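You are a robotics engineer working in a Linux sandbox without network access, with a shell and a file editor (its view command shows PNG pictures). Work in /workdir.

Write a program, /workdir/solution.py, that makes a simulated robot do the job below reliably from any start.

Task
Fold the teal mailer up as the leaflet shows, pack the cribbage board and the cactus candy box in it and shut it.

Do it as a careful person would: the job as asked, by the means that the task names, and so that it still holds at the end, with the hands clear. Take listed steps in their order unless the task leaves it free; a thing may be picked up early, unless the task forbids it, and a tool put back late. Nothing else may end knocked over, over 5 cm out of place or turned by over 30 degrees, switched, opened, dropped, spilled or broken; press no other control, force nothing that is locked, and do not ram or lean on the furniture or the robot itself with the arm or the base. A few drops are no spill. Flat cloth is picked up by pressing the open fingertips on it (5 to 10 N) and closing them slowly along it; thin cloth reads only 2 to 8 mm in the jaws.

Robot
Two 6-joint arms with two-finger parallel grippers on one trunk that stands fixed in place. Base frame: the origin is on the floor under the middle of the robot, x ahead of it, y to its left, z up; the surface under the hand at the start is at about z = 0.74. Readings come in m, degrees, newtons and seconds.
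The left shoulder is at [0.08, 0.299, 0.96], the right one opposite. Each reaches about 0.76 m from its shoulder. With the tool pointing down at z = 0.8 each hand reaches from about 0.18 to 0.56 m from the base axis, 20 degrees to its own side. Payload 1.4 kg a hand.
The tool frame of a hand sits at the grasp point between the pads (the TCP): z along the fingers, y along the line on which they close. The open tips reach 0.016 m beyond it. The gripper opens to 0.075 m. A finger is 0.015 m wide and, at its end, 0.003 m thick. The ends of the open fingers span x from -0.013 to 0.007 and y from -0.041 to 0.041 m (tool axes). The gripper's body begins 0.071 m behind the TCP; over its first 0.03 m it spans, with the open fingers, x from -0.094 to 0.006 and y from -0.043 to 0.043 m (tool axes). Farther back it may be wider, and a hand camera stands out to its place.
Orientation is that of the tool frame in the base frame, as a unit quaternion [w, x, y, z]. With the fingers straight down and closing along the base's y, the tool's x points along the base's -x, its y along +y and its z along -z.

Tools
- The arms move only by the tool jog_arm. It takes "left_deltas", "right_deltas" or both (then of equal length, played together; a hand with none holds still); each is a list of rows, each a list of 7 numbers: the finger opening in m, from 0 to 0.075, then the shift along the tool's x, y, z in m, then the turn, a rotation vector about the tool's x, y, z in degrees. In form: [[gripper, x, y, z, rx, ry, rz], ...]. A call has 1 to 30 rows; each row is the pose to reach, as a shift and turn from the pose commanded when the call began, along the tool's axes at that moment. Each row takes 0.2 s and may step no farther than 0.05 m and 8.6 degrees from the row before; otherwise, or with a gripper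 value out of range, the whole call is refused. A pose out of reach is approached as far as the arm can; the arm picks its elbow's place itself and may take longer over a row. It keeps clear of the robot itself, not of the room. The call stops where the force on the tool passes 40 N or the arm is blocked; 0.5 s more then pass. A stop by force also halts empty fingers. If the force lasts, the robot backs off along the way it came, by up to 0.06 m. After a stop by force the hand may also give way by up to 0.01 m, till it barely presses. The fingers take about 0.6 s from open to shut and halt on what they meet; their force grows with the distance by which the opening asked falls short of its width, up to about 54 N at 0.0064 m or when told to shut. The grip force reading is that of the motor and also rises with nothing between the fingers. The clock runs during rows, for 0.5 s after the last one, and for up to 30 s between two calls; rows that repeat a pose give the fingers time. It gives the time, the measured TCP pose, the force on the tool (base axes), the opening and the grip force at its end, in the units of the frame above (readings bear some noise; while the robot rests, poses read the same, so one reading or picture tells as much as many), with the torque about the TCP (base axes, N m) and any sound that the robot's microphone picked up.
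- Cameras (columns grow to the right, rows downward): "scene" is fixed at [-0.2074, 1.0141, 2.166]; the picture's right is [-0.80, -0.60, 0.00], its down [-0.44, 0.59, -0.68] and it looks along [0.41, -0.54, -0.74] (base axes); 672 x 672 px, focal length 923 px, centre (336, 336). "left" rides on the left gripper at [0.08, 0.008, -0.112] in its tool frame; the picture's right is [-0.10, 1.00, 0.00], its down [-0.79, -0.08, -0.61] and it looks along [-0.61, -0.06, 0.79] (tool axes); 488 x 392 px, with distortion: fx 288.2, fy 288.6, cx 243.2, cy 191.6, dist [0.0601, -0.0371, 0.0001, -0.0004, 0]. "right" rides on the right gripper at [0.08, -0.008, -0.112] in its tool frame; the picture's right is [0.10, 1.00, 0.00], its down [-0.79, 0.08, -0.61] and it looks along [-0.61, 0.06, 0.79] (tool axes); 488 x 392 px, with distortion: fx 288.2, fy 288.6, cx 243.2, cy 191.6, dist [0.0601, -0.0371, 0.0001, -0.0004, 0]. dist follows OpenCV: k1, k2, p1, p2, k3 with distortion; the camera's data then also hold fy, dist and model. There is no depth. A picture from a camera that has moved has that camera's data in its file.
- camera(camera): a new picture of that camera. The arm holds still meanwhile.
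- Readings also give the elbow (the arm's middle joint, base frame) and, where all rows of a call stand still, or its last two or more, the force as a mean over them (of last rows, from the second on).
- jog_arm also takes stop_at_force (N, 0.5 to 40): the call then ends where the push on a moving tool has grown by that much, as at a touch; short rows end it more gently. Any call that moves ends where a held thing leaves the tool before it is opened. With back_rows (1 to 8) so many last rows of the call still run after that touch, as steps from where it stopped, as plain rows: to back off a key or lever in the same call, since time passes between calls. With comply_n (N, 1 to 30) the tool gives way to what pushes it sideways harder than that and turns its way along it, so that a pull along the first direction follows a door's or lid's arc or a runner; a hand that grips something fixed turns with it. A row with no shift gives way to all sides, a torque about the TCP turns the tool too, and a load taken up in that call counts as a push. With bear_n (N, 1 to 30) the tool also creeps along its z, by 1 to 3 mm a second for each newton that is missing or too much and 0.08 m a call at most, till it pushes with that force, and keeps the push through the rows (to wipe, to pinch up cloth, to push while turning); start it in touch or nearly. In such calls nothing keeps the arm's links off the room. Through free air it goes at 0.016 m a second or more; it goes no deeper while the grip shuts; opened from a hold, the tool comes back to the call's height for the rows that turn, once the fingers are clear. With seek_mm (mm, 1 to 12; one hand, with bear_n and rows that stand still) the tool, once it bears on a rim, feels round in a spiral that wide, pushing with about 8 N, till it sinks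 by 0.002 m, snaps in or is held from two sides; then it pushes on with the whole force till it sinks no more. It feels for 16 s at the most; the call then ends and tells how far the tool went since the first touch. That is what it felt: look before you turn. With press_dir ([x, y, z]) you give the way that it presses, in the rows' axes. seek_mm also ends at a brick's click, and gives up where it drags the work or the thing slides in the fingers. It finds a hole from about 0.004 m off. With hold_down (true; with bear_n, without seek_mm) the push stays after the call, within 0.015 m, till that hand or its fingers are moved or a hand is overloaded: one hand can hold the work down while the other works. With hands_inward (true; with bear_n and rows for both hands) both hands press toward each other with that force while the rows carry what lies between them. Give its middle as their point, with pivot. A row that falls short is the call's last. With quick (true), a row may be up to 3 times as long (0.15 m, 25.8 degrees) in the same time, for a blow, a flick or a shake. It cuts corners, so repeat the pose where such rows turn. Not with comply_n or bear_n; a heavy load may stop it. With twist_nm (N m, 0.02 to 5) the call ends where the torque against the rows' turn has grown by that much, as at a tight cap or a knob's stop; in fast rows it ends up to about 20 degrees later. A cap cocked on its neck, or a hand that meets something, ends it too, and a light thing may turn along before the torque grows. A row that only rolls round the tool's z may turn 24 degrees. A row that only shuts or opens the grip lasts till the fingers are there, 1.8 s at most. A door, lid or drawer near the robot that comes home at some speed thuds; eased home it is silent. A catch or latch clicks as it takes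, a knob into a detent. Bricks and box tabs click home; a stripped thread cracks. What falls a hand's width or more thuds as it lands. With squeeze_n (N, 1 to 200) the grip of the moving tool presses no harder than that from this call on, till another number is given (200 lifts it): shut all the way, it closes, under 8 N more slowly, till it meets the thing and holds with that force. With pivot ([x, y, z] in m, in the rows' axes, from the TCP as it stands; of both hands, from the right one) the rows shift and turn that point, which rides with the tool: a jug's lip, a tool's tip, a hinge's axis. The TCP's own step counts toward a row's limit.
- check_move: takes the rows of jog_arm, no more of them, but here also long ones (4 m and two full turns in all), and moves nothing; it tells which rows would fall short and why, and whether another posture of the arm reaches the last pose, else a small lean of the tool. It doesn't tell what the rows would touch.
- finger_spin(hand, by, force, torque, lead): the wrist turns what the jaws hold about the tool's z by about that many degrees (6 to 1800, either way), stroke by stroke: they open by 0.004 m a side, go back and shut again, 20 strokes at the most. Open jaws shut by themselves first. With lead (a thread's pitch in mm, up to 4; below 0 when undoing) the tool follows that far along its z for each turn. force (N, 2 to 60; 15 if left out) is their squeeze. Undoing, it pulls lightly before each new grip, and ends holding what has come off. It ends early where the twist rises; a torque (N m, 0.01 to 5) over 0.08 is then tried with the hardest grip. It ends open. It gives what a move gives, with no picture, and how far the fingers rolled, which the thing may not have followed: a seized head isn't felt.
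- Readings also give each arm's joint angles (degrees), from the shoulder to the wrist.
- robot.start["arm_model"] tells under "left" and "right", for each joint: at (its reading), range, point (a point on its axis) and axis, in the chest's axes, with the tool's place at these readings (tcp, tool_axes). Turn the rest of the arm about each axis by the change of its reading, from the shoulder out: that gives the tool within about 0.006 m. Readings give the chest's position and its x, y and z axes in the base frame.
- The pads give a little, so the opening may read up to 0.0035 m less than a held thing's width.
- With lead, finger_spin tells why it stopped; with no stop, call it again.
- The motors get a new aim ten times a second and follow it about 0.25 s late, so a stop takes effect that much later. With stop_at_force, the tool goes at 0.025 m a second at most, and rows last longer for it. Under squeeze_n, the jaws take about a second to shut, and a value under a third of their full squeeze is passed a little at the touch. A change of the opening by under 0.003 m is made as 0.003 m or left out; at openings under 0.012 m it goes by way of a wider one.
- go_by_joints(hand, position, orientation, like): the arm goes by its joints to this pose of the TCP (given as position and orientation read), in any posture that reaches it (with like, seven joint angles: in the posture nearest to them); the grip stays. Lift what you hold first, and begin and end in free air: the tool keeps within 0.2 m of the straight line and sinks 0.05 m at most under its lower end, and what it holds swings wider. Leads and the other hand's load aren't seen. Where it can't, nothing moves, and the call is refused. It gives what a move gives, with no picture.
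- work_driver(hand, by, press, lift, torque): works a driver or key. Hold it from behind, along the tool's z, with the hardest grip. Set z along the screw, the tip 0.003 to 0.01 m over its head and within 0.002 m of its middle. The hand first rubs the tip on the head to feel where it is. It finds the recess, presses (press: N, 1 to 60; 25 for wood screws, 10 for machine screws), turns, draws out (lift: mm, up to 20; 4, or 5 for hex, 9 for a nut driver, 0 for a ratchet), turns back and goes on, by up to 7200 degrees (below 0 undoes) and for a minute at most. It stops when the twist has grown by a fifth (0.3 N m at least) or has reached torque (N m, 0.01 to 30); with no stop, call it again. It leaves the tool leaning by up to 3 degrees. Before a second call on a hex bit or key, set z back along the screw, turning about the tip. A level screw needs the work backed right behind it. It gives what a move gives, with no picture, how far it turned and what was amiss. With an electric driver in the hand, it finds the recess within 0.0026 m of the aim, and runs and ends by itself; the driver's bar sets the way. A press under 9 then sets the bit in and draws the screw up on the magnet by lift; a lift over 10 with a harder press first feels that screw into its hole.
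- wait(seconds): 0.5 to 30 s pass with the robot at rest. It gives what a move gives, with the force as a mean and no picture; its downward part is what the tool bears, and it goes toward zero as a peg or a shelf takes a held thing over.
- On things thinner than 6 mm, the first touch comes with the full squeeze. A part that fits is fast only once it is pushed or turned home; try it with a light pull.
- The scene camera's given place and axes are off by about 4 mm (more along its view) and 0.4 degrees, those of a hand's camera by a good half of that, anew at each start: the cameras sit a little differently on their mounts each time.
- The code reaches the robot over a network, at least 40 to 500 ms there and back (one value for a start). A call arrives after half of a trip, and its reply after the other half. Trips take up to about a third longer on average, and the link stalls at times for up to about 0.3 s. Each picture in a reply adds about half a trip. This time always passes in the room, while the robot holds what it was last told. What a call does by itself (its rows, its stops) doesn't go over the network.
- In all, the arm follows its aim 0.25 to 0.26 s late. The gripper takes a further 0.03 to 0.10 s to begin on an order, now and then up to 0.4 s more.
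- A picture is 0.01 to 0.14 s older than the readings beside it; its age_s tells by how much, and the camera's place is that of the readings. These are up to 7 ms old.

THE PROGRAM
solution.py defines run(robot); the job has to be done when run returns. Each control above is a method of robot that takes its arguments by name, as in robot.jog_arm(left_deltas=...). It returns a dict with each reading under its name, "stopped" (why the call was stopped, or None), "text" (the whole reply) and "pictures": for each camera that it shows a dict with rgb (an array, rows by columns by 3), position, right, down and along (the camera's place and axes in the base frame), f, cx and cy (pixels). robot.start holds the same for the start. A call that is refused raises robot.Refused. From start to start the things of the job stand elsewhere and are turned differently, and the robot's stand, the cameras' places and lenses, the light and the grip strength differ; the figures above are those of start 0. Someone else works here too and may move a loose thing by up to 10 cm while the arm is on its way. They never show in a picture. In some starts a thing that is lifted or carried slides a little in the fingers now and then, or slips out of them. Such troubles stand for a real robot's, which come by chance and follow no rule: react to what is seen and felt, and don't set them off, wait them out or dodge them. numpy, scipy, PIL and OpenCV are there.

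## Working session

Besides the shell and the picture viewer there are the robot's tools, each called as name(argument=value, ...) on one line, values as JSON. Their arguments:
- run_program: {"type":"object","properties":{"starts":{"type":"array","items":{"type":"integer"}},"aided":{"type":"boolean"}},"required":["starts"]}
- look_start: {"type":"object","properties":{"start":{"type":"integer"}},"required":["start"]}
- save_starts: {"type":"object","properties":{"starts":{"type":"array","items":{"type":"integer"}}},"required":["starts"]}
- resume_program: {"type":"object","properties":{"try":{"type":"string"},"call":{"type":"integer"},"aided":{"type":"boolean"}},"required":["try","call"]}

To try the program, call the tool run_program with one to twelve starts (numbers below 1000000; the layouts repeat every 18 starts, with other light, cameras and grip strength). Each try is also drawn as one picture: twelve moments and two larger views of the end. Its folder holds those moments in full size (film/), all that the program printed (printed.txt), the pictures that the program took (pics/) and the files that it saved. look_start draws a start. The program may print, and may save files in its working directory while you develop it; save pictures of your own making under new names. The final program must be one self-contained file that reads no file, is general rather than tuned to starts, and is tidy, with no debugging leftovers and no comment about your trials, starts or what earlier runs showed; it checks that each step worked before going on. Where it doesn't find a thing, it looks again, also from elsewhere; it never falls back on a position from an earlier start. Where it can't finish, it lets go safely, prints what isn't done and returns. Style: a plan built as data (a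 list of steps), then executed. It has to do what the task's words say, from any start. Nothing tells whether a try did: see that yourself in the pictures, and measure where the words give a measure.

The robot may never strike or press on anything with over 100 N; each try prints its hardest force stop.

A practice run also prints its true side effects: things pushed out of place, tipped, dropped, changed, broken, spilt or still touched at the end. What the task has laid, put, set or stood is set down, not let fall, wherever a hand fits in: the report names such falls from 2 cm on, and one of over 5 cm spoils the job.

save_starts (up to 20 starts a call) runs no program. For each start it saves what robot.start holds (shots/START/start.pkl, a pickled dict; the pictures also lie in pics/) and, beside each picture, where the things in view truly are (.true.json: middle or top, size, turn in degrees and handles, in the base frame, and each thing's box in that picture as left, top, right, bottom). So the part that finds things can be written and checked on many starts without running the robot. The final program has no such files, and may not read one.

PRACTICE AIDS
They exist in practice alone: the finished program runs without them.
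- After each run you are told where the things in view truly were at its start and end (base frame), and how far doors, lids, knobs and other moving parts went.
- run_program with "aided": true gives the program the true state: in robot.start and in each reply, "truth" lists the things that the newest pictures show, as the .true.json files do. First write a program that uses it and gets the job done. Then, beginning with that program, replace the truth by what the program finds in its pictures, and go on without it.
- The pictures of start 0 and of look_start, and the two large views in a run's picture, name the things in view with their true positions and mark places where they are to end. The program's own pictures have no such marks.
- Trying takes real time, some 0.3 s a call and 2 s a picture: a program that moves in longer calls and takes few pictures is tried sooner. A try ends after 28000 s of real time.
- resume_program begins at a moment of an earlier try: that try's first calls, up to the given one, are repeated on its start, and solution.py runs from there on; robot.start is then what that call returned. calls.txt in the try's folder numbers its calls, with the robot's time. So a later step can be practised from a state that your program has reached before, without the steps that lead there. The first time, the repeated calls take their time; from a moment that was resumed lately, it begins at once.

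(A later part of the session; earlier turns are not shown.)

```bash
cd /workdir && cat src/p5.py && cat src/h_tab.py && cat src/build.py && cat src/ed.py
```

```text
# ------------------------------------------------------------------------------------------------------------- the plan

Step = namedtuple('Step', 'name action test tries', defaults=[5])


def stands(crease, angle, slack=0):
    """The test that a crease has got to an angle and has since not sunk below it by more than `slack`."""
    def test(job):
        if job.angles[crease] >= angle:
            job.done.add((crease, angle))
        return (crease, angle) in job.done and job.angles[crease] >= angle - slack

    return test


def item_step(words, name, action, test):
    return Step(words.format(name), lambda job: action(job, job.items[name]), lambda job: test(job, job.items[name]), 8)


def side_step(words, side, action, test):
    return Step(words, lambda job: action(job, side), lambda job: test(job, side), 6)


def side_steps(side, name):
    def ear(wall):
        folded = stands(f'{name} {wall} ear', 76, 8)
        return Step(f'fold the {name} {wall} ear in', lambda job: fold_ear(job, side, wall),
                    lambda job: is_rolled(job, side) or folded(job))

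    return [ear('back'), ear('front'), side_step(f'roll the {name} side wall over', side, roll_side, is_rolled),
            side_step(f'press the {name} tab home', side, press_tab, is_pressed)]


ITEMS = 'cribbage board', 'candy box'
PLAN = [
    Step('find the mailer and the items', survey, lambda job: 'survey' in job.done, 2),
    *(item_step('put the {} aside', name, put_aside, is_aside) for name in ITEMS),
    Step('slide the blank into place', slide_blank, is_in_place, 16),
    Step('lift the front wall', pinch_front_wall, stands('front', 40), 20),
    Step('raise the front wall', raise_front_wall, stands('front', 52)),
    Step('make the front wall stay up', set_front_wall, stands('front', 72, 14)),
    Step('raise the back wall', raise_back_wall, stands('back', 38)),
    Step('make the back wall stay up', set_back_wall, stands('back', 70, 14)),
    *side_steps(1, 'right'),
    *side_steps(-1, 'left'),
    *(item_step('pack the {}', name, pack, lambda job, item: item.packed) for name in ITEMS),
    Step("fold the lid's left wing in", lambda job: fold_wing(job, -1), stands('left wing', 80)),
    Step("fold the lid's right wing in", lambda job: fold_wing(job, 1), stands('right wing', 80)),
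    Step('bend the tuck flap', crease_flap, stands('flap', 45)),
    Step('shut the lid', shut_lid, stands('lid', 84)),
]


def clear_hands(job):
    """Sets down what the hands hold, lets go of the mailer and takes the hands away."""
    for hand in sorted(job.hands.values(), key=lambda hand: bool(hand.grip)):
        hand.go(hand.at(), force=NO_FORCE, torque=NO_FORCE, base=ROOM, learn=False)
        if hand.load:
            item, grasp = hand.load
            check_held(hand, item)
            hand.travel(shift(35 * Z) @ grasp, base=item.pose)
            set_down(hand, item.pose)
        elif hand.grip:
            let_go(hand)
        elif hand.at()[2, 3] < TABLE + 150:
            hand.go(gap=max(hand.gap, min(hand.opening + 25, 75) * (hand.opening > 1)), hold=2)
            hand.go(drawn_back(hand.goal(), 70), speed=15)
    for hand in job.hands.values():
        rest(hand)


def recover(job):
    """Clears the hands and finds out how the mailer is now."""
    clear_hands(job)
    job.estimate.move_box(10, 5)
    unsure = [crease for crease in CREASES if job.estimate.doubt(crease) > 20]
    job.inspect((job.left, job.right, None), *({crease: (angle, 12) for crease in unsure} for angle in (0, 30, 60, 90)))


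def work(job):
    """Always does the first step whose result is missing. Returns the steps that are left when one keeps failing."""
    tries = dict.fromkeys(PLAN, 0)
    while step := next((step for step in PLAN if not step.test(job)), None):
        if tries[step] == step.tries:
            break
        tries[step] += 1
        print(step.name)
        try:
            step.action(job)
        except Trouble as trouble:
            print(f'  {trouble}')
            attempt(recover, job)
    return PLAN[PLAN.index(step):] if step else []


def attempt(action, job):
    for _ in range(3):
        try:
            return action(job)
        except Trouble as trouble:
            print(f'  {trouble}')


def run(robot):
    job = Job(robot)
    left = work(job)
    attempt(clear_hands, job)
    print('not done: ' + '; '.join(step.name for step in left) if left else 'the mailer is packed and shut')
def _hook(job):
    hand, side = job.left, -1
    def rep(tag):
        t = _ta(); _log(f"   >> {tag} g{hand.opening:.1f}/{job.reading['left_finger_force']:.0f} outer {t['left outer']:.1f} top {t['left top']:.1f} inner {t['left inner']:.1f} {job.sounds}")
    hand.contact = np.zeros(3)
    station(job.right, holding(side), (380, 30, -95), [(astride(hand, 84.5, 12, 0, 0), NO_FORCE)])
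    hand.travel(shift(75 * Z) @ astride(hand, 84.5, 20, 0, 0), 28); job.estimate.move_box(5, 2); hand.look()
    hand.go(astride(hand, 84.5, 20, 0, 0), speed=12); rep('astride')
    for n in (2, 4, 8):
        job.call('jog_arm', left_deltas=[[hand.gap / 1000, 0, 0, 0, 0, 0, 0]], squeeze_n=n)
        hand.go(gap=0, hold=8); rep(f'squeezed {n}')
        for z, lean in ((20, -4), (16, 4), (12, 0)):
            hand.go(astride(hand, 84.5, z, lean, 0), speed=3, rate=2); rep('wiggle')
        hand.go(gap=26, hold=2); rep('open')
        hand.go(astride(hand, 84.5, 20, 0, 0), speed=12)
DEV['hook'] = _hook
import sys
s=''.join(open(f'/workdir/src/p{k}.py').read() for k in(1,2,3,4,5))
if sys.argv[1:]:
    s+=open('/workdir/src/devwrap.py').read()
    if len(sys.argv)>2: s+=f'DEV.update({sys.argv[2]})\n'
    if len(sys.argv)>3: s+=open(sys.argv[3]).read()
compile(s,'solution.py','exec'); open('/workdir/solution.py','w').write(s); print(len(s.splitlines()),'lines')
def sub(f,a,b,n=1):
    f='/workdir/src/'+f+'.py'; s=open(f).read(); assert s.count(a)>=1,(f,a); assert n==0 or s.count(a)==n,(f,a,s.count(a)); open(f,'w').write(s.replace(a,b))
```

```bash
cd /workdir && cat src/p3.py | sed -n 130,586p
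```

```text
    def table_in(self, view, camera):
        """The part of a picture that shows the table top, up to the height of what lies on it."""
        x, y = self.stand
        top = self.STAND_LENGTH * np.array([np.sin(self.LEAN), 0, np.cos(self.LEAN)])
        foot = block((x, x + top[0]), (y, y - 430), [TABLE])
        table = block((self.front, 790), (self.right, self.left), (TABLE, TABLE + 20))
        return view.paint(inv(camera), [table]) > view.paint(inv(camera), [np.r_[foot, foot[:2] + top]])

    def stand_distance(self, points):
        x, z = points[..., 0] - self.stand[0], points[..., 2] - TABLE
        sin, cos = np.sin(self.LEAN), np.cos(self.LEAN)
        gaps = np.stack([z * sin - x * cos, x * sin + z * cos - self.STAND_LENGTH, points[..., 1] - self.stand[1]])
        return norm(np.maximum(gaps, 0), axis=0) + np.minimum(gaps.max(0), 0)

    def clearance(self, balls):
        shelf = norm(np.maximum(np.maximum(SHELF.min(0) - balls[:, :3], balls[:, :3] - SHELF.max(0)), 0), axis=1)
        shoulders = norm([balls[:, 0] - 80, abs(balls[:, 1]) - 300, np.maximum(abs(balls[:, 2] - 940) - 30, 0)], axis=0)
        return (np.min([shelf - self.berth, shoulders - 45, self.stand_distance(balls[:, :3])], 0) - balls[:, 3]).min()


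def card_clearance(balls, box, angles):
    """The least distance of balls from the mailer and the table."""
    least = balls[:, 2] - TABLE
    for name, panel in PANELS.items():
        local = apply(inv(box @ panel_frame(angles, name)), balls[:, :3])
        least = np.minimum(least, np.hypot(np.maximum(outside(panel, local), 0), local[:, 2] - CARD / 2))
    return (least - balls[:, 3]).min()


def ball_clearance(a, b):
    return (cdist(a[:, :3], b[:, :3]) - a[:, 3:] - b[:, 3]).min()


# ------------------------------------------------------------------------------------------------------------ the hands

class Hand:
    """One arm. Its joints are soft, so forces are made by sending it beyond the pose at which it is to stand."""
    STIFFNESS = 1000 * np.array([80, 80, 80, 10, 10, 10])
    FRICTION = rad([.22, .65, .55, .4, .4, .37])
    UPPER_ARM = 8

    def __init__(self, job, name, side):
        self.job, self.name, self.side = job, name, side
        self.arm = Arm(job.reading, name)
        self.sent, self.sent_gap = self.read_pose(), self.opening
        self.sag, self.snag, self.heading = np.zeros((3, 6))
        self.grip = self.load = None
        self.bend = 90
        self.mount_errors = []
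        self.pictured_at = self.joints()
        self.relax()

    def relax(self):
        """Forgets what was planned and takes the measured pose as the one at which to stand."""
        self.target, self.gap = self.joints(), self.sent_gap
        self.force, self.torque, self.contact = np.zeros((3, 3))

    @property
    def other(self):
        return self.job.hands[-self.side]

    @property
    def opening(self):
        return 1000 * self.job.reading[self.name + '_finger_gap']

    def read_pose(self):
        w, x, y, z = self.job.reading[self.name + '_orientation']
        position = 1000 * np.array(self.job.reading[self.name + '_position'])
        return frame(Rotation.from_quat([x, y, z, w]).as_matrix(), position) @ TIP

    def joints(self):
        return self.arm.solve(self.read_pose(), rad(self.job.reading[self.name + '_joint angles'])[Arm.JOINTS])[0]

    def at(self, q=None):
        """The true pose in the room, now or at other joint angles."""
        return self.job.estimate.fingertips(self, self.joints() if q is None else q)

    def goal(self, base=None):
        """The pose at which the hand is to stand, in the mailer's frame."""
        return inv(self.job.box if base is None else base) @ self.at(self.target)

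    def point(self, spot=(0, 0, 0)):
        """Where a spot of the hand is, in the mailer's frame."""
        return apply(inv(self.job.box) @ self.at(), spot)

    def aim(self, camera, lean_x, lean_y):
        """An orientation given for the left hand, mirrored for the right one."""
        return aim(camera, lean_x, lean_y) if self.side < 0 else aim(180 - camera, -lean_x, lean_y)

    def solve(self, goal, q=None):
        q = self.arm.solve(goal)[0] if q is None else q
        for _ in range(2):
            q, miss = self.arm.solve(self.arm.forward(q) @ inv(self.at(q)) @ goal, q)
        return q, miss

    def loaded(self, q, force, torque=(0, 0, 0)):
        return q + np.r_[force, torque] @ self.arm.jacobian(q, self.contact)[1] / self.STIFFNESS

    def joint_margin(self, q):
        return np.degrees(min((q - self.arm.low).min(), (self.arm.high - q).min(), q[2] - rad(20)))

    def balls(self, q, gap):
        """The hand and the arm below the elbow."""
        cloud = apply(self.at(q), hand_cloud(self.side, 15 * round(gap / 15)))
        return np.r_[np.insert(cloud, 3, 2, 1), self.arm.links(q)[self.UPPER_ARM:]]

    def plan(self, path=None, gap=None, force=None, torque=None, base=None, speed=30, rate=6, rows=None, hold=1,
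             learn=True):
        """Rows of pose and gap that follow `path`, `speed` mm and `rate` degrees a row, or so many `rows` a pose.

        Poses, forces and torques are given in `base`, by default the mailer's frame. Gaps and forces may be lists
        like the path. With `learn`, a move without force also measures how the joints lag.
        """
        base = self.job.box if base is None else base
        gaps = np.ravel(self.gap if gap is None else gap)
        gaps = np.r_[self.gap if np.ndim(gap) else gaps[0], gaps]
        if path is None and force is None:
            self.gap = gaps[-1]
            return self, [(self.sent, self.gap)] * (1 + hold), False
        start = self.at(self.target)
        poses = [start, *([start] if path is None else base @ np.reshape(path, (-1, 4, 4)))]
        forces = [self.force, *([self.force] if force is None else np.reshape(force, (-1, 3)) @ base[:3, :3].T)]
        torques = [self.torque, self.torque if torque is None else base[:3, :3] @ torque]
        keys = [[values[min(k, len(values) - 1)] for values in (poses, gaps, forces, torques)]
                for k in range(max(len(poses), len(forces)))]
        result, q, heading, snag = [], self.target, self.heading, self.snag
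        for a, b in zip(keys, keys[1:]):
            count = rows or int(max(*apart(a[0], b[0]) / (speed, rate), norm(b[2] - a[2]) / 2.5) - 1e-3) + 1
            for t in np.arange(1, count + 1) / count:
                width, push, twist_ = ((1 - t) * u + t * v for u, v in zip(a[1:], b[1:]))
                last, (q, miss) = q, self.solve(blend(a[0], b[0], t), q)
                if miss > 6:
                    raise Trouble(f'the {self.name} hand cannot reach')
                heading = np.clip(heading + (q - last) / rad(.15), -1, 1)
                snag = snag * np.exp(-abs(q - last) / rad(12))
                wanted = self.loaded(q, push, twist_) + self.sag + snag + self.FRICTION * heading
                result.append((self.arm.forward(np.clip(wanted, self.arm.low + .005, self.arm.high - .005)), width))
        self.target, self.heading, self.snag = q, heading, snag
        _, self.gap, self.force, self.torque = keys[-1]
        return self, result + result[-1:] * hold, learn and not self.force.any() and not self.grip

    def learn(self):
        """Splits the joints' miss into a lasting part, the sag, and a part that holds only nearby, the snag."""
        miss = np.clip(self.target - self.joints(), -rad(1.5), rad(1.5))
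        self.sag, self.snag = np.clip((self.sag + .15 * miss, self.snag + .55 * miss), -rad(2), rad(2))

    def go(self, *args, **options):
        self.job.send(self.plan(*args, **options))

    def route(self, goal, gap, base=None):
        """Poses in the room on a way by the joints to `goal` that keeps clear of everything."""
        job, goal = self.job, (self.job.box if base is None else base) @ goal
        end, miss = self.solve(goal)
        if miss > 20:
            raise Trouble(f'the {self.name} hand cannot reach')
        others, box, angles = self.other.balls(self.other.target, self.other.gap), job.box, job.angles

        def clearance(q):
            balls = self.balls(q, max(gap, self.gap))
            return min(card_clearance(balls, box, angles), job.room.clearance(balls), ball_clearance(balls, others))

        def sampled(stops, step):
            return [a + (b - a) * t for a, b in zip(stops, stops[1:])
                    for t in np.linspace(0, 1, 2 + int(abs(b - a).max() / rad(step)))[1:]]

        def cost(stops):
            way = sampled(stops, 5)
            wanted = [min(30, *(room + 1.2 * np.degrees(abs(q - near).max()) for near, room in ends)) for q in way]
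            return len(way), sum(max(0, want - clearance(q)) ** 2 for q, want in zip(way, wanted)) / 10

        ends = [(q, clearance(q) - 3) for q in (self.target, end)]
        best = [self.target, end]
        length, danger = cost(best)
        rest = self.solve(rest_pose(self))[0]
        backed = [self.solve(drawn_back(self.at(q), 50), q)[0] for q in best]
        for trial in range(30):
            if danger < 1 or danger < 8 and trial > 6:
                break
            share = job.random.uniform(.2, 1.1)
            via = (1 - share) * blend_joints(self.target, end, job.random.random()) + share * rest
            via = np.clip(via + job.random.normal(0, rad(trial / 2), 6), self.arm.low + .1, self.arm.high - .1)
            stops = [self.target, *backed[:trial % 2], via, *backed[1:1 + trial // 2 % 2], end]
            if sum(result := cost(stops)) < length + danger:
                best, (length, danger) = stops, result
        return [self.at(q) for q in sampled(best, 12)]

    def travel(self, goal, gap=None, base=None):
        gap = self.gap if gap is None else gap
        self.go(self.route(goal, gap, base), gap, base=ROOM, speed=42, rate=8)

    def look(self, needed=False):
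        return self.job.look(self, needed)

    def calibrate_mount(self, view):
        """Sets the camera's place on the hand by where the open fingertips show in its picture."""
        if self.opening > 74.5 and len(self.mount_errors) < 5:
            guesses = view.pixels(apply(inv(view.mount), [(6.3, y, -3.4) for y in (-38.75, 38.75)]))
            pixels = [fingertip_pixel(view.rgb, guess) for guess in guesses]
            if all(pixel is not None for pixel in pixels):
                rays = view.rays(pixels) @ view.mount[:3, :3].T
                rays /= rays[:, 2:]
                middle = view.mount[:3, 3] + rays.mean(0) * 77.5 / norm(rays[0] - rays[1])
                self.mount_errors.append((6.3, .7, -3.4) - middle)
        if self.mount_errors:
            view.mount[:3, 3] += np.median(self.mount_errors, 0)


def shortfall(margins):
    return (np.maximum(1 - np.array(margins), 0) ** 2).sum()


def blend_joints(a, b, t):
    return a + (b - a) * t


def rest_pose(hand):
    return put((290, -310 * hand.side, TABLE + 190), aim(180))


def viewpoint(target, orientation, distance):
    """The hand's pose from which its camera sees `target` above the fingertips."""
    return put(target, orientation, np.array([80, 0, -128]) + distance * turn(Y, -20) @ Z)


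# -------------------------------------------------------------------------------------------------------------- the job

def merit(fit):
    _, found, due = fit
    return 2 * found - due


class Job:
    """The robot, what is known of the scene, and the ways to move and to look that all steps share."""

    def __init__(self, robot):
        self.robot, self.reading, self.sounds = robot, robot.start, ''
        self.random = np.random.default_rng(0)
        self.estimate = Estimate()
        self.hands = {side: Hand(self, name, side) for name, side in (('left', -1), ('right', 1))}
        self.left, self.right = self.hands.values()
        self.items = {item.name: item for item in (Item('cribbage board', (115, 42, 17), pale_wood),
                                                   Item('candy box', (95, 55, 19), pink))}
        self.room = Room()
        self.done = set()

    @property
    def box(self):
        return self.estimate.box

    @property
    def angles(self):
        return self.estimate.angles

    @property
    def is_folded(self):
        return {'left top', 'right top'} <= set(self.estimate.fixed)

    def call(self, tool, **arguments):
        try:
            reply = getattr(self.robot, tool)(**arguments)
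        except self.robot.Refused as refusal:
            raise Trouble(f'refused: {refusal}') from refusal
        self.reading = {**self.reading, **reply}
        self.sounds += reply.get('heard', '')
        return reply

    def wait(self, seconds):
        self.call('wait', seconds=seconds)

    def give_up(self, why):
        for hand in self.hands.values():
            hand.relax()
        raise Trouble(why)

    def play(self, rows):
        """One call of the robot for rows of {hand: (pose, gap)}, if it can follow them all."""
        deltas = {}
        for hand in rows[0]:
            steps = [TIP @ inv(hand.sent) @ row[hand][0] @ inv(TIP) for row in rows]
            deltas[hand.name + '_deltas'] = [
                np.r_[np.clip(row[hand][1], 0, 75) / 1000, step[:3, 3] / 1000, np.degrees(rotvec(step))].tolist()
                for row, step in zip(rows, steps)]
        if objection := re.search(r'row \d+: ([^;]*); short by', self.call('check_move', **deltas)['text']):
            self.room.berth += 6
            self.give_up(objection.group(1))
        reply = self.call('jog_arm', **deltas)
        for hand in rows[0]:
            hand.sent, hand.sent_gap = rows[-1][hand]
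        return reply

    def send(self, *plans):
        """Plays the rows that the hands have planned, together."""
        count = max(len(rows) for _, rows, _ in plans)
        ways = {hand: rows + rows[-1:] * (count - len(rows)) for hand, rows, _ in plans}
        pending = [{hand: rows[k] for hand, rows in ways.items()} for k in range(count)]
        while pending:
            last = {hand: hand.sent for hand in pending[0]}
            for k, row in enumerate(pending):
                size = max((apart(last[h] @ inv(TIP), row[h][0] @ inv(TIP)) / (47, 8.3)).max() for h in row)
                if size > 1:
                    row = {h: (blend(last[h], row[h][0], 1 / np.ceil(size)), row[h][1]) for h in row}
                    pending.insert(k, row)
                last = {hand: row[hand][0] for hand in row}
            batch = list(takewhile(lambda row: all(apart(h.sent, row[h][0])[1] < 165 for h in row), pending[:30]))
            reply = self.play(batch)
            if not reply['stopped']:
                pending = pending[len(batch):]
                continue
            still = {hand: (hand.sent, hand.gap) for hand in self.hands.values()}
            for hand in self.hands.values():
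                hand.sent = hand.read_pose()
            if 'held thing' not in reply['text'] or any(hand.load for hand in ways):
                self.give_up(f'a move was stopped: {reply["stopped"]}')
            row = int(re.search(r'stopped in row (\d+)', reply['text']).group(1))
            pending = [{**still, **rest} for rest in pending[min(row, len(pending) - 1):]]
        for hand, _, learn in plans:
            if learn:
                hand.learn()

    def view(self, hand=None, reply=None):
        """A picture of a hand's camera or, without a hand, of the scene camera."""
        name = hand.name if hand else 'scene'
        view = View((reply or self.call('camera', camera=name))['pictures'][name])
        if hand:
            view.hand, view.joints, view.mount = hand, hand.joints(), inv(hand.read_pose()) @ view.mount
            hand.calibrate_mount(view)
            view.hide(view.mount, hand_shape(hand.side, hand.opening)[:-2], 4)
        camera = self.estimate.camera(view)
        view.hide(camera, [SHELF], 5)
        ball = np.r_[np.eye(3), -np.eye(3), block(*[(-.6, .6)] * 3)]
        for each in self.hands.values():
            view.hide(camera, [b[:3] + b[3] * ball for b in each.arm.links(each.joints())], 5)
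            if each is not hand:
                view.hide(inv(each.at()) @ camera, hand_shape(each.side, each.opening), 5)
        view.table = self.room.table_in(view, camera)
        view.inside = view.paint(inv(camera) @ self.box, [HOLLOW] * self.is_folded) > 0
        middle = view.paint(inv(camera), [block((290, 600), (-450, 450), [TABLE])]) > view.hidden
        hues = hue(view.rgb[middle & is_brown(view.rgb)])
        view.tint = np.median(hues) if len(hues) else .5
        return view

    def fit(self, views, estimate):
        """An estimate after those of the pictures that bear it out, and the outline points found and due in all."""
        total, joints = np.zeros(2), {hand: hand.pictured_at for hand in self.hands.values()}
        for view in views:
            estimate = estimate.copy()
            if view.hand:
                estimate.move_arm(view.hand.side, norm(view.joints - joints[view.hand]))
                joints[view.hand] = view.joints
            best, found, due = first = estimate.fitted(view, self.random)
            if due > 20 and found < .75 * due:
                best, found, due = max(first, *(estimate.fitted(view, self.random) for _ in range(2)), key=merit)
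            estimate = best if found >= max(15, .5 * due) else estimate
            total += found, due
        return estimate, *total

    def take_in(self, *views):
        """Updates the estimate if the pictures bear it out, and tells whether they do."""
        estimate, found, due = plain = self.fit(views, self.estimate)
        if found < .8 * due:
            estimate, found, due = max(plain, self.fit(views, self.estimate.shaken()), key=merit)
        if found < max(15, .5 * due):
            return False
        self.estimate = estimate
        for view in views:
            if view.hand:
                view.hand.pictured_at = view.joints
        return True

    def find_mailer(self, views, anywhere=False):
        """Searches the pictures for the mailer, near its last place or anywhere; tells whether it was found."""
        cameras, masks = [self.estimate.camera(view) for view in views], [is_teal(view.rgb) for view in views]
        matcher, before = Matcher(views, cameras, masks, mailer_shape(self.angles)), self.estimate
        near = place_of(self.box) + self.random.normal(0, (50, 50, 15), (150, 3))
        seeds = matcher.seeds(self.random, 500) if anywhere else near
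        if len(seeds):
            self.estimate = before.shaken()
            self.estimate.move_box(20, 5, matcher.best(self.random, seeds, (35, 35, 10), 120 if anywhere else 40))
            if self.take_in(*views):
                return True
        self.estimate = before
        return False

    def find_item(self, item, views, floor=TABLE):
        """Searches the pictures for an item; tells whether it was found."""
        cameras = map(self.estimate.camera, views)
        sights = [(view, camera, mask) for view, camera in zip(views, cameras) if (mask := item.mask(view, camera)).any()]
        if not sights:
            return False
        matcher = Matcher(*zip(*sights), item.shape, floor)
        place = matcher.best(self.random, matcher.seeds(self.random, 250), (15, 15, 12), 50)
        score, seen = matcher.cover(place)
        if seen < 80 or score < .25 * seen:
            return False
        if item.place is not None:
            place[2] = item.place[2] + wrap(2 * (place[2] - item.place[2])) / 2
        item.place, item.floor = place, floor
        item.packed = self.is_folded and (abs(apply(inv(self.box), item.pose[:3, 3])[:2]) < (45, 35)).all()
        return True

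    def look(self, hand, needed=False):
        """Corrects the estimate from a hand's camera. If the mailer has been moved, the step begins again."""
        view = self.view(hand)
        if self.take_in(view):
            return True
        before = self.box
        if self.find_mailer([view, self.view(hand.other), self.view()]):
            if (apart(before, self.box) > (25, 12)).any():
                raise Trouble('the mailer is not where it was')
            return True
        if needed:
            raise Trouble('the mailer is not to be seen')
        return False

    def inspect(self, hands, *outcomes):
        """Adopts the outcome, a dict of crease: (angle, doubt), that new pictures bear out best.

        The first outcome is the likeliest.
        """
        views, results = [self.view(hand) for hand in hands], []
        for outcome in outcomes:
            estimate = self.estimate.shaken()
            for crease, belief in outcome.items():
                estimate.expect(crease, *belief)
            results.append((merit(self.fit(views, estimate)) + 8 * (not results), estimate))
        _, self.estimate = max(results, key=lambda result: result[0])
        if not (self.take_in(*views) or self.find_mailer(views) or self.find_mailer(views, anywhere=True)):
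            raise Trouble('the mailer does not look as it should')

    def strain(self, base, stages, solved=None):
        """How badly poses suit the arms and the room. A stage is a list of (hand, pose, force) that occur together."""
        solved, margins = {} if solved is None else solved, []
        for k, stage in enumerate(stages):
            bodies = []
            for hand, pose, force in stage:
                q, miss = hand.solve(base @ pose, solved.get((k, hand)))
                solved[k, hand] = q if miss < 1 else None
                bodies.append(hand.balls(q, 15))
                joints = min(hand.joint_margin(q), hand.joint_margin(hand.loaded(q, base[:3, :3] @ force)))
                margins += [(joints - miss) / 7, self.room.clearance(bodies[-1]) / 18]
            if len(bodies) == 2:
                margins.append((ball_clearance(*bodies) - self.room.berth) / 12)
        return shortfall(margins)

    def best_place(self, usual, stages, supports=()):
        """The mailer's x, y and yaw, near the usual ones, that suit those stages and have `supports` on the table."""
        scale, solved, shape = np.array([50, 50, 15]), {}, np.concatenate(mailer_shape(self.angles))

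        def cost(step):
            box = lying(*usual + scale * step)
            margins = [(apply(box, (*point, 0))[0] - self.room.front) / 15 for point in supports]
            margins.append(self.room.stand_distance(apply(box, shape)).min() / 20)
            return self.strain(box, stages, solved) + shortfall(margins) + .15 * step @ step

        options = dict(initial_simplex=np.r_[[0 * X], .5 * np.eye(3)], xatol=.08, fatol=.02, maxfev=70)
        return usual + scale * minimize(cost, np.zeros(3), method='Nelder-Mead', options=options).x
```

```bash
cd /workdir && cat src/p2.py | sed -n 100,332p; cat src/devwrap.py; cat src/replay.py
```

```text
def teal_edges(view, pixels, normals, ranges):
    """For each point, up to three offsets along its normal at which teal ends; 1000 where there are fewer."""
    half = np.ceil(ranges.max()) + 4
    offsets = np.arange(-half, half + .1, .5)
    at = (pixels[:, None] + normals[:, None] * offsets[:, None]).T[::-1]
    red, green, blue = np.moveaxis(view.rgb, 2, 0)
    amount, teal, hidden = (map_coordinates(image, at, order=1, cval=np.nan).T for image in (
        np.maximum((green + blue) / 2 - red, 0), tealness(view.rgb), np.float32(view.hidden)))
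    drop = np.nan_to_num((amount[:, 4:-8] - amount[:, 8:-4]) / (np.maximum(amount[:, :-12], amount[:, 2:-10]) + 10))
    beyond = np.minimum(np.minimum(teal[:, 8:-4], teal[:, 10:-2]), teal[:, 12:])
    offsets = offsets[6:-6]
    good = (drop > .2) & (teal[:, 1:-11] > .3) & (beyond < .3) & (hidden[:, 6:-6] < .5)
    good &= (drop >= np.roll(drop, 1, 1)) & (drop > np.roll(drop, -1, 1)) & (abs(offsets) <= ranges[:, None] + .5)
    best = np.argsort(-drop * good, 1)[:, :3].clip(1, len(offsets) - 2)
    before, peak, after = (np.take_along_axis(drop, best + k, 1) for k in (-1, 0, 1))
    fraction = np.clip(.5 * (before - after) / np.minimum(before - 2 * peak + after, -1e-6), -1, 1)
    return np.where(np.take_along_axis(good, best, 1), offsets[best] + fraction / 2 + .3, 1000)


def consensus(jacobian, offsets, tolerance, random, count=300):
    """The unknowns, each of unit spread, that put most edge points on one of their offsets."""
    u, s, v = np.linalg.svd(jacobian, full_matrices=False)
    size = int(np.clip((s > 2 * tolerance).sum(), 1, 16))
    basis = u[:, :size] * s[:size]
    guesses, spreads = np.zeros((count, size)), np.tile(np.eye(size), (count, 1, 1))
    found = np.flatnonzero(offsets.min(1) < 500)
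    for _ in range(2 * size + 8):
        pick = random.choice(found, count)
        gain = np.einsum('nij,nj->ni', spreads, basis[pick])
        variance = (gain * basis[pick]).sum(1, keepdims=True) + tolerance ** 2
        error = offsets[pick] - (guesses * basis[pick]).sum(1, keepdims=True)
        choice = (error ** 2 / variance / 2 - random.gumbel(size=error.shape)).argmin(1)
        error = np.take_along_axis(error, choice[:, None], 1)
        weight = gain / variance * (error ** 2 < 9 * variance)
        guesses += weight * error
        spreads -= weight[:, :, None] * gain[:, None]
    misses = abs(offsets[found] - (guesses @ basis[found].T)[..., None]).min(2)
    scores = np.exp(-(misses / tolerance) ** 2 / 2).sum(1) - .7 * (guesses ** 2).sum(1)
    return v[:size].T @ guesses[scores.argmax()]


class Matcher:
    """Scores places of a shape by the pixels of its colour that it covers, less the other pixels that it covers."""

    def __init__(self, views, cameras, masks, shape, height=TABLE, scale=2):
        self.views, self.cameras, self.masks = views, cameras, masks
        self.shape, self.height, self.scale = shape, height, scale
        self.votes = [cv2.resize(np.float32(2 * mask - 1) * ~view.hidden, tuple(map(int, view.size // scale)),
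                                 interpolation=cv2.INTER_AREA) for view, mask in zip(views, masks)]

    def cover(self, place):
        """The score, and the number of pixels in sight, of the shape at x, y, yaw."""
        total = np.zeros(2)
        for view, camera, votes in zip(self.views, self.cameras, self.votes):
            under = votes[view.paint(inv(camera) @ lying(*place, self.height), self.shape, self.scale) > 0]
            total += under.sum(), np.count_nonzero(under)
        return total

    def seeds(self, random, count):
        """Random places at which the colour shows on the table."""
        points = np.concatenate([
            view.on_plane(camera, np.argwhere(mask & view.table & ~view.hidden)[:, ::-1], self.height + 10)
            for view, camera, mask in zip(self.views, self.cameras, self.masks)])
        return np.c_[random.choice(points[:, :2], count), random.uniform(-180, 180, count)] if len(points) else []

    def best(self, random, places, spread, brood, rounds=9):
        """The best place near any of `places`, by ever finer random search from the best of each heading."""
        scored = [(self.cover(place)[0], *place) for place in places]
        for k in range(rounds):
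            leaders = {wrap(entry[3]) // 24: entry for entry in sorted(scored)}
            parents = np.array(sorted(leaders.values(), reverse=True)[:max(1, 10 - 2 * k)])[:, 1:]
            trials = random.choice(parents, brood) + random.normal(0, spread, (brood, 3)) * .7 ** k
            scored += [(self.cover(place)[0], *place) for place in trials]
        return np.array(max(scored)[1:])


# -------------------------------------------------------------------------------------------------------- the estimate

class Estimate:
    """Kalman filter on the arms' errors, the mailer's place, its creases and the scene camera's error.

    An arm's error is: joint offsets, a twist at the hand, a twist at the shoulder, and a twist that fades as it moves.
    """
    ARMS = {-1: slice(0, 24), 1: slice(24, 48)}
    BOX, ANGLES, SCENE = slice(48, 54), slice(54, 70), slice(70, 76)
    PLAY = np.r_[1, 1, 1, rad([.2] * 3)]

    def __init__(self):
        arm = np.r_[rad([1.5, 2, 2, 3, 3, 3]), 3, 3, 3, rad([.4, .4, 1]), 12, 12, 12, rad([.3, .7, .3]), self.PLAY]
        self.state = np.zeros(76)
        self.state[50] = TABLE
        self.fixed = ()
        self.cov = np.diag(np.r_[arm, arm, 5, 5, 2, rad([.1, .1, 1] + [.2] * 16), 3, 3, 6, rad([.3] * 3)] ** 2)

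    def copy(self):
        other = Estimate()
        other.state, other.cov, other.fixed = self.state.copy(), self.cov.copy(), self.fixed
        return other

    @property
    def box(self):
        values = self.state[self.BOX]
        return frame(rot(values[5] * Z) @ rot([*values[3:5], 0]), values[:3])

    @property
    def angles(self):
        return dict(zip(CREASES, np.degrees(self.state[self.ANGLES])))

    def doubt(self, crease):
        index = self.ANGLES.start + CREASES.index(crease)
        return np.degrees(np.sqrt(self.cov[index, index]))

    def expect(self, crease, angle, doubt):
        index = self.ANGLES.start + CREASES.index(crease)
        self.cov[index], self.cov[:, index] = 0, 0
        self.state[index], self.cov[index, index] = rad(angle), rad(doubt) ** 2

    def fix(self, crease, angle):
        """Notes that a crease is locked."""
        self.expect(crease, angle, 1)
        self.fixed += (crease,)

    def move_box(self, mm, degrees, place=None):
        """Allows for an unseen slide of the mailer, to `place` if that is given."""
        if place is not None:
            self.state[[48, 49, 53]] = *place[:2], rad(place[2])
        self.cov[[48, 49, 53], [48, 49, 53]] += mm ** 2, mm ** 2, rad(degrees) ** 2

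    def shaken(self):
        """A copy that allows for the small slides and bends which any touch may bring."""
        other, up = self.copy(), [crease for crease, angle in self.angles.items() if angle > 20]
        other.move_box(3, 1.5)
        doubts = [.2 if crease in self.fixed else 6 if crease in up else 3 * any(rides_on(crease, wall) for wall in up)
                  for crease in CREASES]
        other.cov[self.ANGLES, self.ANGLES] += np.diag(rad(doubts) ** 2)
        return other

    def move_arm(self, side, travel):
        kept = .98 * np.exp(-travel / rad(60))
        part = slice(self.ARMS[side].start + 18, self.ARMS[side].stop)
        self.state[part] *= kept
        self.cov[part] *= kept
        self.cov[:, part] *= kept
        self.cov[part, part] += np.diag(self.PLAY ** 2 * (1 - kept ** 2))

    def fingertips(self, hand, q):
        error = self.state[self.ARMS[hand.side]]
        shoulder = shift(hand.arm.points[0])
        return (shoulder @ twist(error[12:18]) @ inv(shoulder) @ hand.arm.forward(q + error[:6])
                @ twist(error[6:12] + error[18:]))

    def camera(self, view):
        if view.hand is None:
            return view.mount @ twist(self.state[self.SCENE])
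        return self.fingertips(view.hand, view.joints) @ view.mount

    def camera_jacobian(self, view):
        jacobian, back = np.zeros((6, len(self.state))), inv(self.camera(view))
        part = self.SCENE if view.hand is None else self.ARMS[view.hand.side]
        for index in range(part.start, part.stop):
            self.state[index] += 1e-5
            step = back @ self.camera(view)
            self.state[index] -= 1e-5
            jacobian[:, index] = np.r_[step[:3, 3], step[2, 1], step[0, 2], step[1, 0]] / 1e-5
        return jacobian

    def outline(self, view):
        """Where teal should end in a picture: pixels, their outward normals, and how those move with the state."""
        camera, box, angles = self.camera(view), self.box, self.angles
        eye, owner, crease = camera[:3, 3], OUTLINE[:, 0].astype(int), OUTLINE[:, 5] > 0
        frames = np.array([box @ panel_frame(angles, name) for name in PANELS])
        axes, origins = frames[owner, :3, :3], frames[owner, :3, 3]
        facing = np.sign(((eye - origins) * axes[..., 2]).sum(1) - CARD / 2)
        points = np.einsum('kij,kj->ki', axes, np.c_[OUTLINE[:, 1:3], CARD / 2 * (1 + facing * ~crease)]) + origins
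        outward = np.einsum('kij,kj->ki', axes[..., :2], OUTLINE[:, 3:5])
        across = unit(np.cross(np.cross(axes[..., 2], outward), points - eye))
        across *= np.sign((across * outward).sum(1, keepdims=True))
        points += across * CARD / 2 * crease[:, None]
        local, side = apply(inv(camera), points), across @ camera[:3, :3]
        pixels, normals = view.pixels(local), unit(side[:, :2])
        gradient = across * view.focal[0] / np.maximum(local[:, 2:] * norm(side[:, :2], axis=1, keepdims=True), 1)

        rays = points + 3 * across / norm(gradient, axis=1, keepdims=True) - eye
        behind = np.full(len(points), np.inf)
        for k, panel in enumerate(PANELS.values()):
            start, ways = apply(inv(frames[k]), eye), rays @ frames[k, :3, :3]
            for face in (0, CARD):
                t = (face - start[2]) / (ways[:, 2] + 1e-9)
                hits = (t > 0) & (owner != k) & (outside(panel, start + t[:, None] * ways) < 0)
                behind[hits] = np.minimum(behind, (t - 1) * norm(rays, axis=1))[hits]
        cut_shows = (-CARD * facing * (gradient * axes[..., 2]).sum(1) > 1.5) & ~crease
        usable = np.isinf(behind) | cut_shows & (behind > 4)
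        usable &= (local[:, 2] > 30) & (abs((unit(points - eye) * axes[..., 2]).sum(1)) > .15)
        usable &= ((pixels > 6) & (pixels < view.size - 7)).all(1)
        usable[usable] = ~view.hidden[tuple(np.round(pixels[usable]).astype(int).T[::-1])]

        points, gradient = points[usable], gradient[usable]
        wrench = np.c_[gradient @ camera[:3, :3], np.cross(points - eye, gradient) @ camera[:3, :3]]
        jacobian = -wrench @ self.camera_jacobian(view)
        jacobian[:, self.BOX] = np.c_[gradient, np.cross(points - box[:3, 3], gradient) @ box[:3, :3]]
        for k, name in enumerate(CREASES):
            pivot, axis = apply(frames[k + 1], PANELS[name].pivot), frames[k + 1, :3, :3] @ PANELS[name].axis
            jacobian[:, self.ANGLES.start + k] = RIDES[owner[usable], k] * (np.cross(points - pivot, gradient) @ axis)
        return pixels[usable], normals[usable], jacobian

    def fitted(self, view, random):
        """The estimate after a picture, with the numbers of outline points that were found and that were due."""
        new, info, root = self.copy(), np.linalg.inv(self.cov), np.linalg.cholesky(self.cov)
        for cap in (50, 25, 10, 4, 2.5, 2):
            pixels, normals, jacobian = new.outline(view)
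            if len(pixels) < 10:
                return self, 0, len(pixels)
            spread = norm(jacobian @ root, axis=1)
            if cap > 10 and 6 * spread.max() < cap:
                continue
            offsets = teal_edges(view, pixels, normals, np.clip(3.5 * spread, 2, cap))
            if (offsets.min(1) < 500).sum() < 10:
                return self, 0, len(pixels)
            home, step, tolerance = self.state - new.state, np.zeros(len(info)), max(cap / 15, .8)
            if cap >= 10:
                step = home + root @ consensus(jacobian @ root, offsets - (jacobian @ home)[:, None], tolerance, random)
            for slack in (2, 1.4, 1):
                nearest = abs(offsets - (jacobian @ step)[:, None]).argmin(1)
                chosen = offsets[np.arange(len(offsets)), nearest]
                misses = chosen - jacobian @ step
                weights = (abs(misses) < 20) / (1 + (misses / slack / tolerance) ** 2) ** 2 / max(1, tolerance) ** 2
                normal = info + jacobian.T @ (jacobian * weights[:, None])
                step = np.linalg.solve(normal, jacobian.T @ (weights * chosen) + info @ home)
            new.state += step
        cov = np.linalg.inv(normal)
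        new.cov = (cov + cov.T) / 2
        return new, int((abs(misses) < 1.2).sum()), len(pixels)


# ======================================================================================== DEV WRAPPER (never in the final)
import os as _os, pickle as _pk, sys as _sys, glob as _glob, time as _time, traceback as _tb, copy as _copy
np.set_printoptions(precision=1, suppress=True, linewidth=220)
DEV = dict(stop=None, verbose=True, views=True, hook=None)
_S = dict(truth={}, n=0, shown={}, log=None, M=None, nview=0)
_TN = {'front': 'front wall', 'back': 'back wall', 'lid': 'lid', 'flap': 'tuck flap'}
for _s in ('left ', 'right '):
    _TN.update({_s + a: _s + b for a, b in (('front ear', 'front ear'), ('back ear', 'back ear'), ('outer', 'outer wall'),
                                            ('top', 'wall top'), ('inner', 'inner wall'), ('wing', 'lid wing'))})
_SH = {c: ''.join(w[0] for w in c.split()) if ' ' in c else c[:2] for c in CREASES}
def _f(v, k=0): return '[' + ' '.join(f'{a:.{k}f}' for a in v) + ']'
def _log(t):
    _S['log'].write(t + '\n'); _S['log'].flush()
def _ta(): return {c: _S['truth']['teal mailer ' + n]['now'] for c, n in _TN.items() if 'teal mailer ' + n in _S['truth']}
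def _tp(n):
    t = _S['truth'].get(n)
    return None if t is None else np.r_[1000 * np.array(t['centre'][:2]), t['yaw']]
def _state(job):
    t = _tp('teal mailer'); o = 'box' + _f(place_of(job.box))
    if t is not None:
        d = place_of(job.box) - t; d[2] = wrap(2 * d[2]) / 2; o += ' err' + _f(d)
    ta = _ta()
    return o + ' ' + ' '.join(f"{_SH[c]}={a:.0f}" + (f"({ta[c]:.0f})" if c in ta and abs(ta[c] - a) > 2.5 else '') for c, a in job.angles.items() if abs(a) > 2 or abs(ta.get(c, 0)) > 2)
def _caller():
    f = _sys._getframe(2)
    while f.f_code.co_name in ('go', 'play', 'send', 'call', '_send', '_call', 'follow', 'travel', 'look', '_look', 'run', '<genexpr>', '<listcomp>', 'view', '_view', '_inspect', 'inspect', '<lambda>'): f = f.f_back
    return f'{f.f_code.co_name}:{f.f_lineno}'
_call0, _send0, _view0, _take0, _insp0, _item0, _best0, _fit0 = Job.call, Job.send, Job.view, Job.take_in, Job.inspect, Job.find_item, Job.best_place, Job.fit
def _call(job, tool, **k):
    _S['n'] += 1; t0 = _time.time()
    r = _call0(job, tool, **k)
    if tool == 'check_move':
        _S['tc'] = _S.get('tc', 0) + _time.time() - t0
        if 'every row is in reach' not in r['text']: _log('    CHECK ' + r['text'][:300])
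        if not _S.get('ck1'): _S['ck1'] = 1; _log('    CHECK1 ' + str({a: str(b)[:80] for a, b in r.items()})[:600])
        return r
    for t in r.get('truth', []): _S['truth'][t['name']] = t
    ex = {a: b for a, b in r.items() if not a.startswith(('left_', 'right_', 'chest')) and a not in ('text', 'time', 'truth', 'pictures') and b and 'joints allow' not in a and 'stops so far' not in a}
    if ex: _log(f"    ! {str(ex)[:260]}")
    return r
def _send(job, *plans):
    rec = {}
    for hand, rows, learn in plans:
        q = hand.joints(); qs = []
        for pose, _ in [(hand.sent, 0)] + rows: q = hand.arm.solve(pose, q)[0]; qs.append(q)
        rec[hand] = dict(side=hand.side, n=_S['n'], cmd=np.array(qs), q0=hand.joints(), target=hand.target, heading=hand.heading, sag=hand.sag, snag=hand.snag, learn=learn, force=hand.force, grip=bool(hand.grip), load=bool(hand.load), who=_caller())
    try:
        _send0(job, *plans)
        with open('moves.pkl', 'ab') as f:
            for hand, r in rec.items(): _pk.dump(dict(r, q=hand.joints(), n1=_S['n'], F=job.reading[hand.name + '_wrist_force'], T=job.reading[hand.name + '_torque']), f)
    finally:
        o = f"  {_S['n']} {_caller()}"
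        for hand, _, _ in plans:
            p = hand.point(hand.contact); e = p - apply(hand.goal(), hand.contact)
            o += f" |{hand.name[0]}{_f(p)} e{_f(e)} F{_f(job.box[:3, :3].T @ job.reading[hand.name + '_wrist_force'])}"
            if hand.opening > 1 or hand.gap: o += f" g{hand.opening:.1f}/{job.reading[hand.name + '_finger_force']:.0f}"
            if hand.joint_margin(hand.joints()) < 3: o += ' Q' + _f(np.degrees(hand.joints()))
        t = _tp('teal mailer')
        if t is not None:
            t = np.r_[t, _S['truth']['teal mailer']['tilt']]
            if _S['M'] is None or (abs(t - _S['M']) > 2.5).any(): o += ' M' + _f(t); _S['M'] = t
        ch = {c: a for c, a in _ta().items() if abs(a - _S['shown'].get(c, 0)) > 2.5}; _S['shown'].update(ch)
        _log(o + ' ' + ' '.join(f'{_SH[c]}={a:.0f}' for c, a in ch.items()))
def _view(job, hand=None, reply=None):
    v = _view0(job, hand, reply); v.n = _S['n']; return v
def _dump(job, kind, views, **k):
    if not DEV['views']: return
    _S['nview'] += 1; vs = []
    for v in views:
        v = _copy.copy(v); v.rgb = np.uint8(v.rgb); v.hand = v.hand and v.hand.side; vs.append(v.__dict__)
    _os.makedirs('looks', exist_ok=True)
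    with open(f"looks/{_S['n']:03d}_{kind}.pkl", 'wb') as f: _pk.dump(dict(job=_pack(job), views=vs, truth=dict(_S['truth']), **k), f)
def _fit(job, views, est):
    r = _fit0(job, views, est); _S['fit'] = r[1:]; _S.setdefault('fits', []).append(r); return r
def _take(job, *views):
    before = [h.point() for h in job.hands.values()]
    if len(views) == 1: _dump(job, 'look', views)
    ok = _take0(job, *views)
    d = ' '.join(h.name[0] + _f(h.point() - b) for h, b in zip(job.hands.values(), before) if any(v.hand is h for v in views))
    _log(f"  {_S['n']} LOOK {''.join(v.hand.name[0] if v.hand else 's' for v in views)} {'' if ok else 'BAD '}{_S['fit'][0]:.0f}/{_S['fit'][1]:.0f} {d} {_state(job)}")
    return ok
def _inspect(job, hands, *outs):
    _S['fits'] = []; seen = []
    def v(job, hand=None, reply=None):
        seen.append(_view(job, hand, reply))
        if len(seen) == len(hands): _dump(job, 'inspect', seen, outcomes=outs)
        return seen[-1]
    Job.view = v
    try: _insp0(job, hands, *outs)
    finally:
        Job.view = _view
        _log('    inspect ' + ' | '.join(' '.join(f'{_SH[c]}{b[0]:.0f}>{r[0].angles[c]:.0f}' for c, b in o.items()) + f' {r[1]:.0f}/{r[2]:.0f}' for o, r in zip(outs, _S['fits'])))
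def _item(job, item, views, floor=TABLE):
    _dump(job, 'item' + item.name[1], views[-4:], name=item.name, floor=floor)
    ok = _item0(job, item, views, floor); t = _tp('cribbage board' if 'board' in item.name else 'cactus candy box')
    o = f"  {_S['n']} ITEM {item.name[:5]} {len(views)}v " + (_f(item.place) if ok else 'NOT FOUND')
    if t is not None:
        d = (item.place if ok else 0) - t; d[2] = wrap(2 * d[2]) / 2; o += ' err' + _f(d)
    _log(o); return ok
def _best(job, usual, stages, supports=()):
    p = _best0(job, usual, stages, supports)
    if _caller().split(':')[0] != 'pinch_place': _log(f'    place {_f(p)} usual {usual} strain {job.strain(lying(*p), stages):.2f}')
    return p
Job.call, Job.send, Job.view, Job.take_in, Job.inspect, Job.find_item, Job.best_place, Job.fit = _call, _send, _view, _take, _inspect, _item, _best, _fit
def _pack(job):
    h = {s: {k: (tuple(v) if k == 'grip' and v else (v[0].name, v[1]) if k == 'load' and v else v) for k, v in hand.__dict__.items() if k not in ('job', 'arm')} for s, hand in job.hands.items()}
    return _copy.deepcopy(dict(hands=h, arms={s: hand.arm.__dict__ for s, hand in job.hands.items()}, est=job.estimate.__dict__, room=job.room.__dict__, done=job.done, n=_S['n'], truth=_S['truth'],
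                items={n: {k: v for k, v in i.__dict__.items() if k != 'colour'} for n, i in job.items.items()},
                reading={k: v for k, v in job.reading.items() if k not in ('pictures', 'arm_model', 'truth')}))
def _unpack(d, robot):
    class R: start = _pk.load(open('/workdir/shots/0/start.pkl', 'rb'))
    job = Job(R); job.robot = robot; job.reading = d['reading']; job.done = d['done']
    job.estimate.__dict__.update(d['est']); job.room.__dict__.update(d['room'])
    for n, i in d['items'].items(): job.items[n].__dict__.update(i)
    for s, h in d['hands'].items():
        hand = job.hands[s]; hand.__dict__.update(h); hand.arm.__dict__.update(d['arms'][s])
        if hand.grip: hand.grip = Grip(*hand.grip)
        if hand.load: hand.load = job.items[hand.load[0]], hand.load[1]
    _S['n'] = d['n']; _S['truth'] = d['truth']
    return job
def _key(r): return np.r_[r['time'], r['left_joint angles'], r['right_joint angles']]
class _Stop(BaseException): pass
def ckpt(job, name):
    _os.makedirs('/workdir/ck2', exist_ok=True)
    with open(f"/workdir/ck2/{job.reading['time']:08.1f}_{_os.getpid()}_{int(_time.time())}.pkl", 'wb') as f: _pk.dump(_pack(job), f)
    _log(f"== {name} | call {_S['n']} t={job.reading['time']:.0f} real={_time.time() - _S['t0']:.0f} cpu={_time.process_time():.0f} chk={_S.get('tc', 0):.0f} | {_state(job)}")
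def _wrap(step):
    def action(job):
        ckpt(job, step.name)
        if DEV['stop'] and DEV['stop'] in step.name: raise _Stop
        try: step.action(job)
        except Trouble as t:
            _log(f'  TROUBLE {t}')
            _S['troubles'] = _S.get('troubles', 0) + 1
            if _S['troubles'] >= DEV.get('halt', 99): raise _Stop
            raise
    return step._replace(action=action)
PLAN = [_wrap(s) for s in PLAN]
_print = print
def print(*a): _log('# ' + ' '.join(map(str, a)))
def run(robot):
    _S['log'] = open('log.txt', 'w'); _S['t0'] = _time.time()
    if robot.start['time'] > 1:
        t = robot.start['time']; fs = [f for f in _glob.glob('/workdir/ck2/*.pkl') if abs(float(_os.path.basename(f).split('_')[0]) - t) < 3]
        ds = [_pk.load(open(f, 'rb')) for f in sorted(fs, key=_os.path.getmtime)]
        d = min(ds, key=lambda d: abs(_key(d['reading']) - _key(robot.start)).sum())
        _log(f"resumed at {d['n']} mismatch {abs(_key(d['reading']) - _key(robot.start)).sum():.1f}"); job = _unpack(d, robot)
    else:
        job = Job(robot)
        for t in robot.start.get('truth', []): _S['truth'][t['name']] = t
    try:
        if DEV['hook']: DEV['hook'](job); ckpt(job, 'hook done')
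        else:
            left = work(job); attempt(clear_hands, job); ckpt(job, 'END')
            _print('not done: ' + left[0].name if left else 'DONE')
    except _Stop: _print('stopped')
    except Exception: _log(_tb.format_exc()); _print(_tb.format_exc()[-600:])
    _print(_state(job))
import os,sys,glob,pickle
os.environ['OMP_NUM_THREADS']='1'
exec(compile(''.join(open(f'/workdir/src/p{k}.py').read() for k in(1,2,3,4,5)),'/workdir/solution.py','exec'))
_src=open('/workdir/src/devwrap.py').read()
exec(_src.replace('Job.call, Job.send, Job.view, Job.take_in, Job.inspect, Job.find_item, Job.best_place, Job.fit = _call','_ = _call').replace('_print = print\ndef print','def _p'))
def load(run,pat):
    f=sorted(glob.glob(f'/workdir/runs/{run}/looks/{pat}*.pkl'))[-1]; d=pickle.load(open(f,'rb')); job=_unpack(d['job'],None); vs=[]
    for s in d['views']:
        v=View.__new__(View); v.__dict__.update(s); v.rgb=np.float32(v.rgb); v.hand=v.hand and job.hands[v.hand]; vs.append(v)
    _S['truth']=d['truth']
    return job,vs,d
def draw(view,est=None,mask=None,scale=1):
    im=np.clip(255*(view.rgb/255)**.8,0,255).astype(np.uint8); im[view.hidden]=im[view.hidden]//2+(40,0,0)
    if mask is not None: im[mask]=(0,255,0)
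    im=cv2.resize(im,None,fx=scale,fy=scale,interpolation=cv2.INTER_CUBIC)
    if est is not None:
        for p in est.outline(view)[0]: cv2.circle(im,tuple(np.round((p+.5)*scale-.5).astype(int).tolist()),1 if scale>1 else 0,(255,255,0),-1)
    return im
def show(ims,cols=3,h=None):
    h=h or min(i.shape[0] for i in ims); ims=[cv2.resize(i,(i.shape[1]*h//i.shape[0],h),interpolation=cv2.INTER_AREA) for i in ims]
    rows=[np.hstack(ims[k:k+cols]) for k in range(0,len(ims),cols)]; w=max(r.shape[1] for r in rows)
    cv2.imwrite('/workdir/pics/m.png',np.vstack([np.pad(r,((0,0),(0,w-r.shape[1]),(0,0))) for r in rows])[...,::-1])
```

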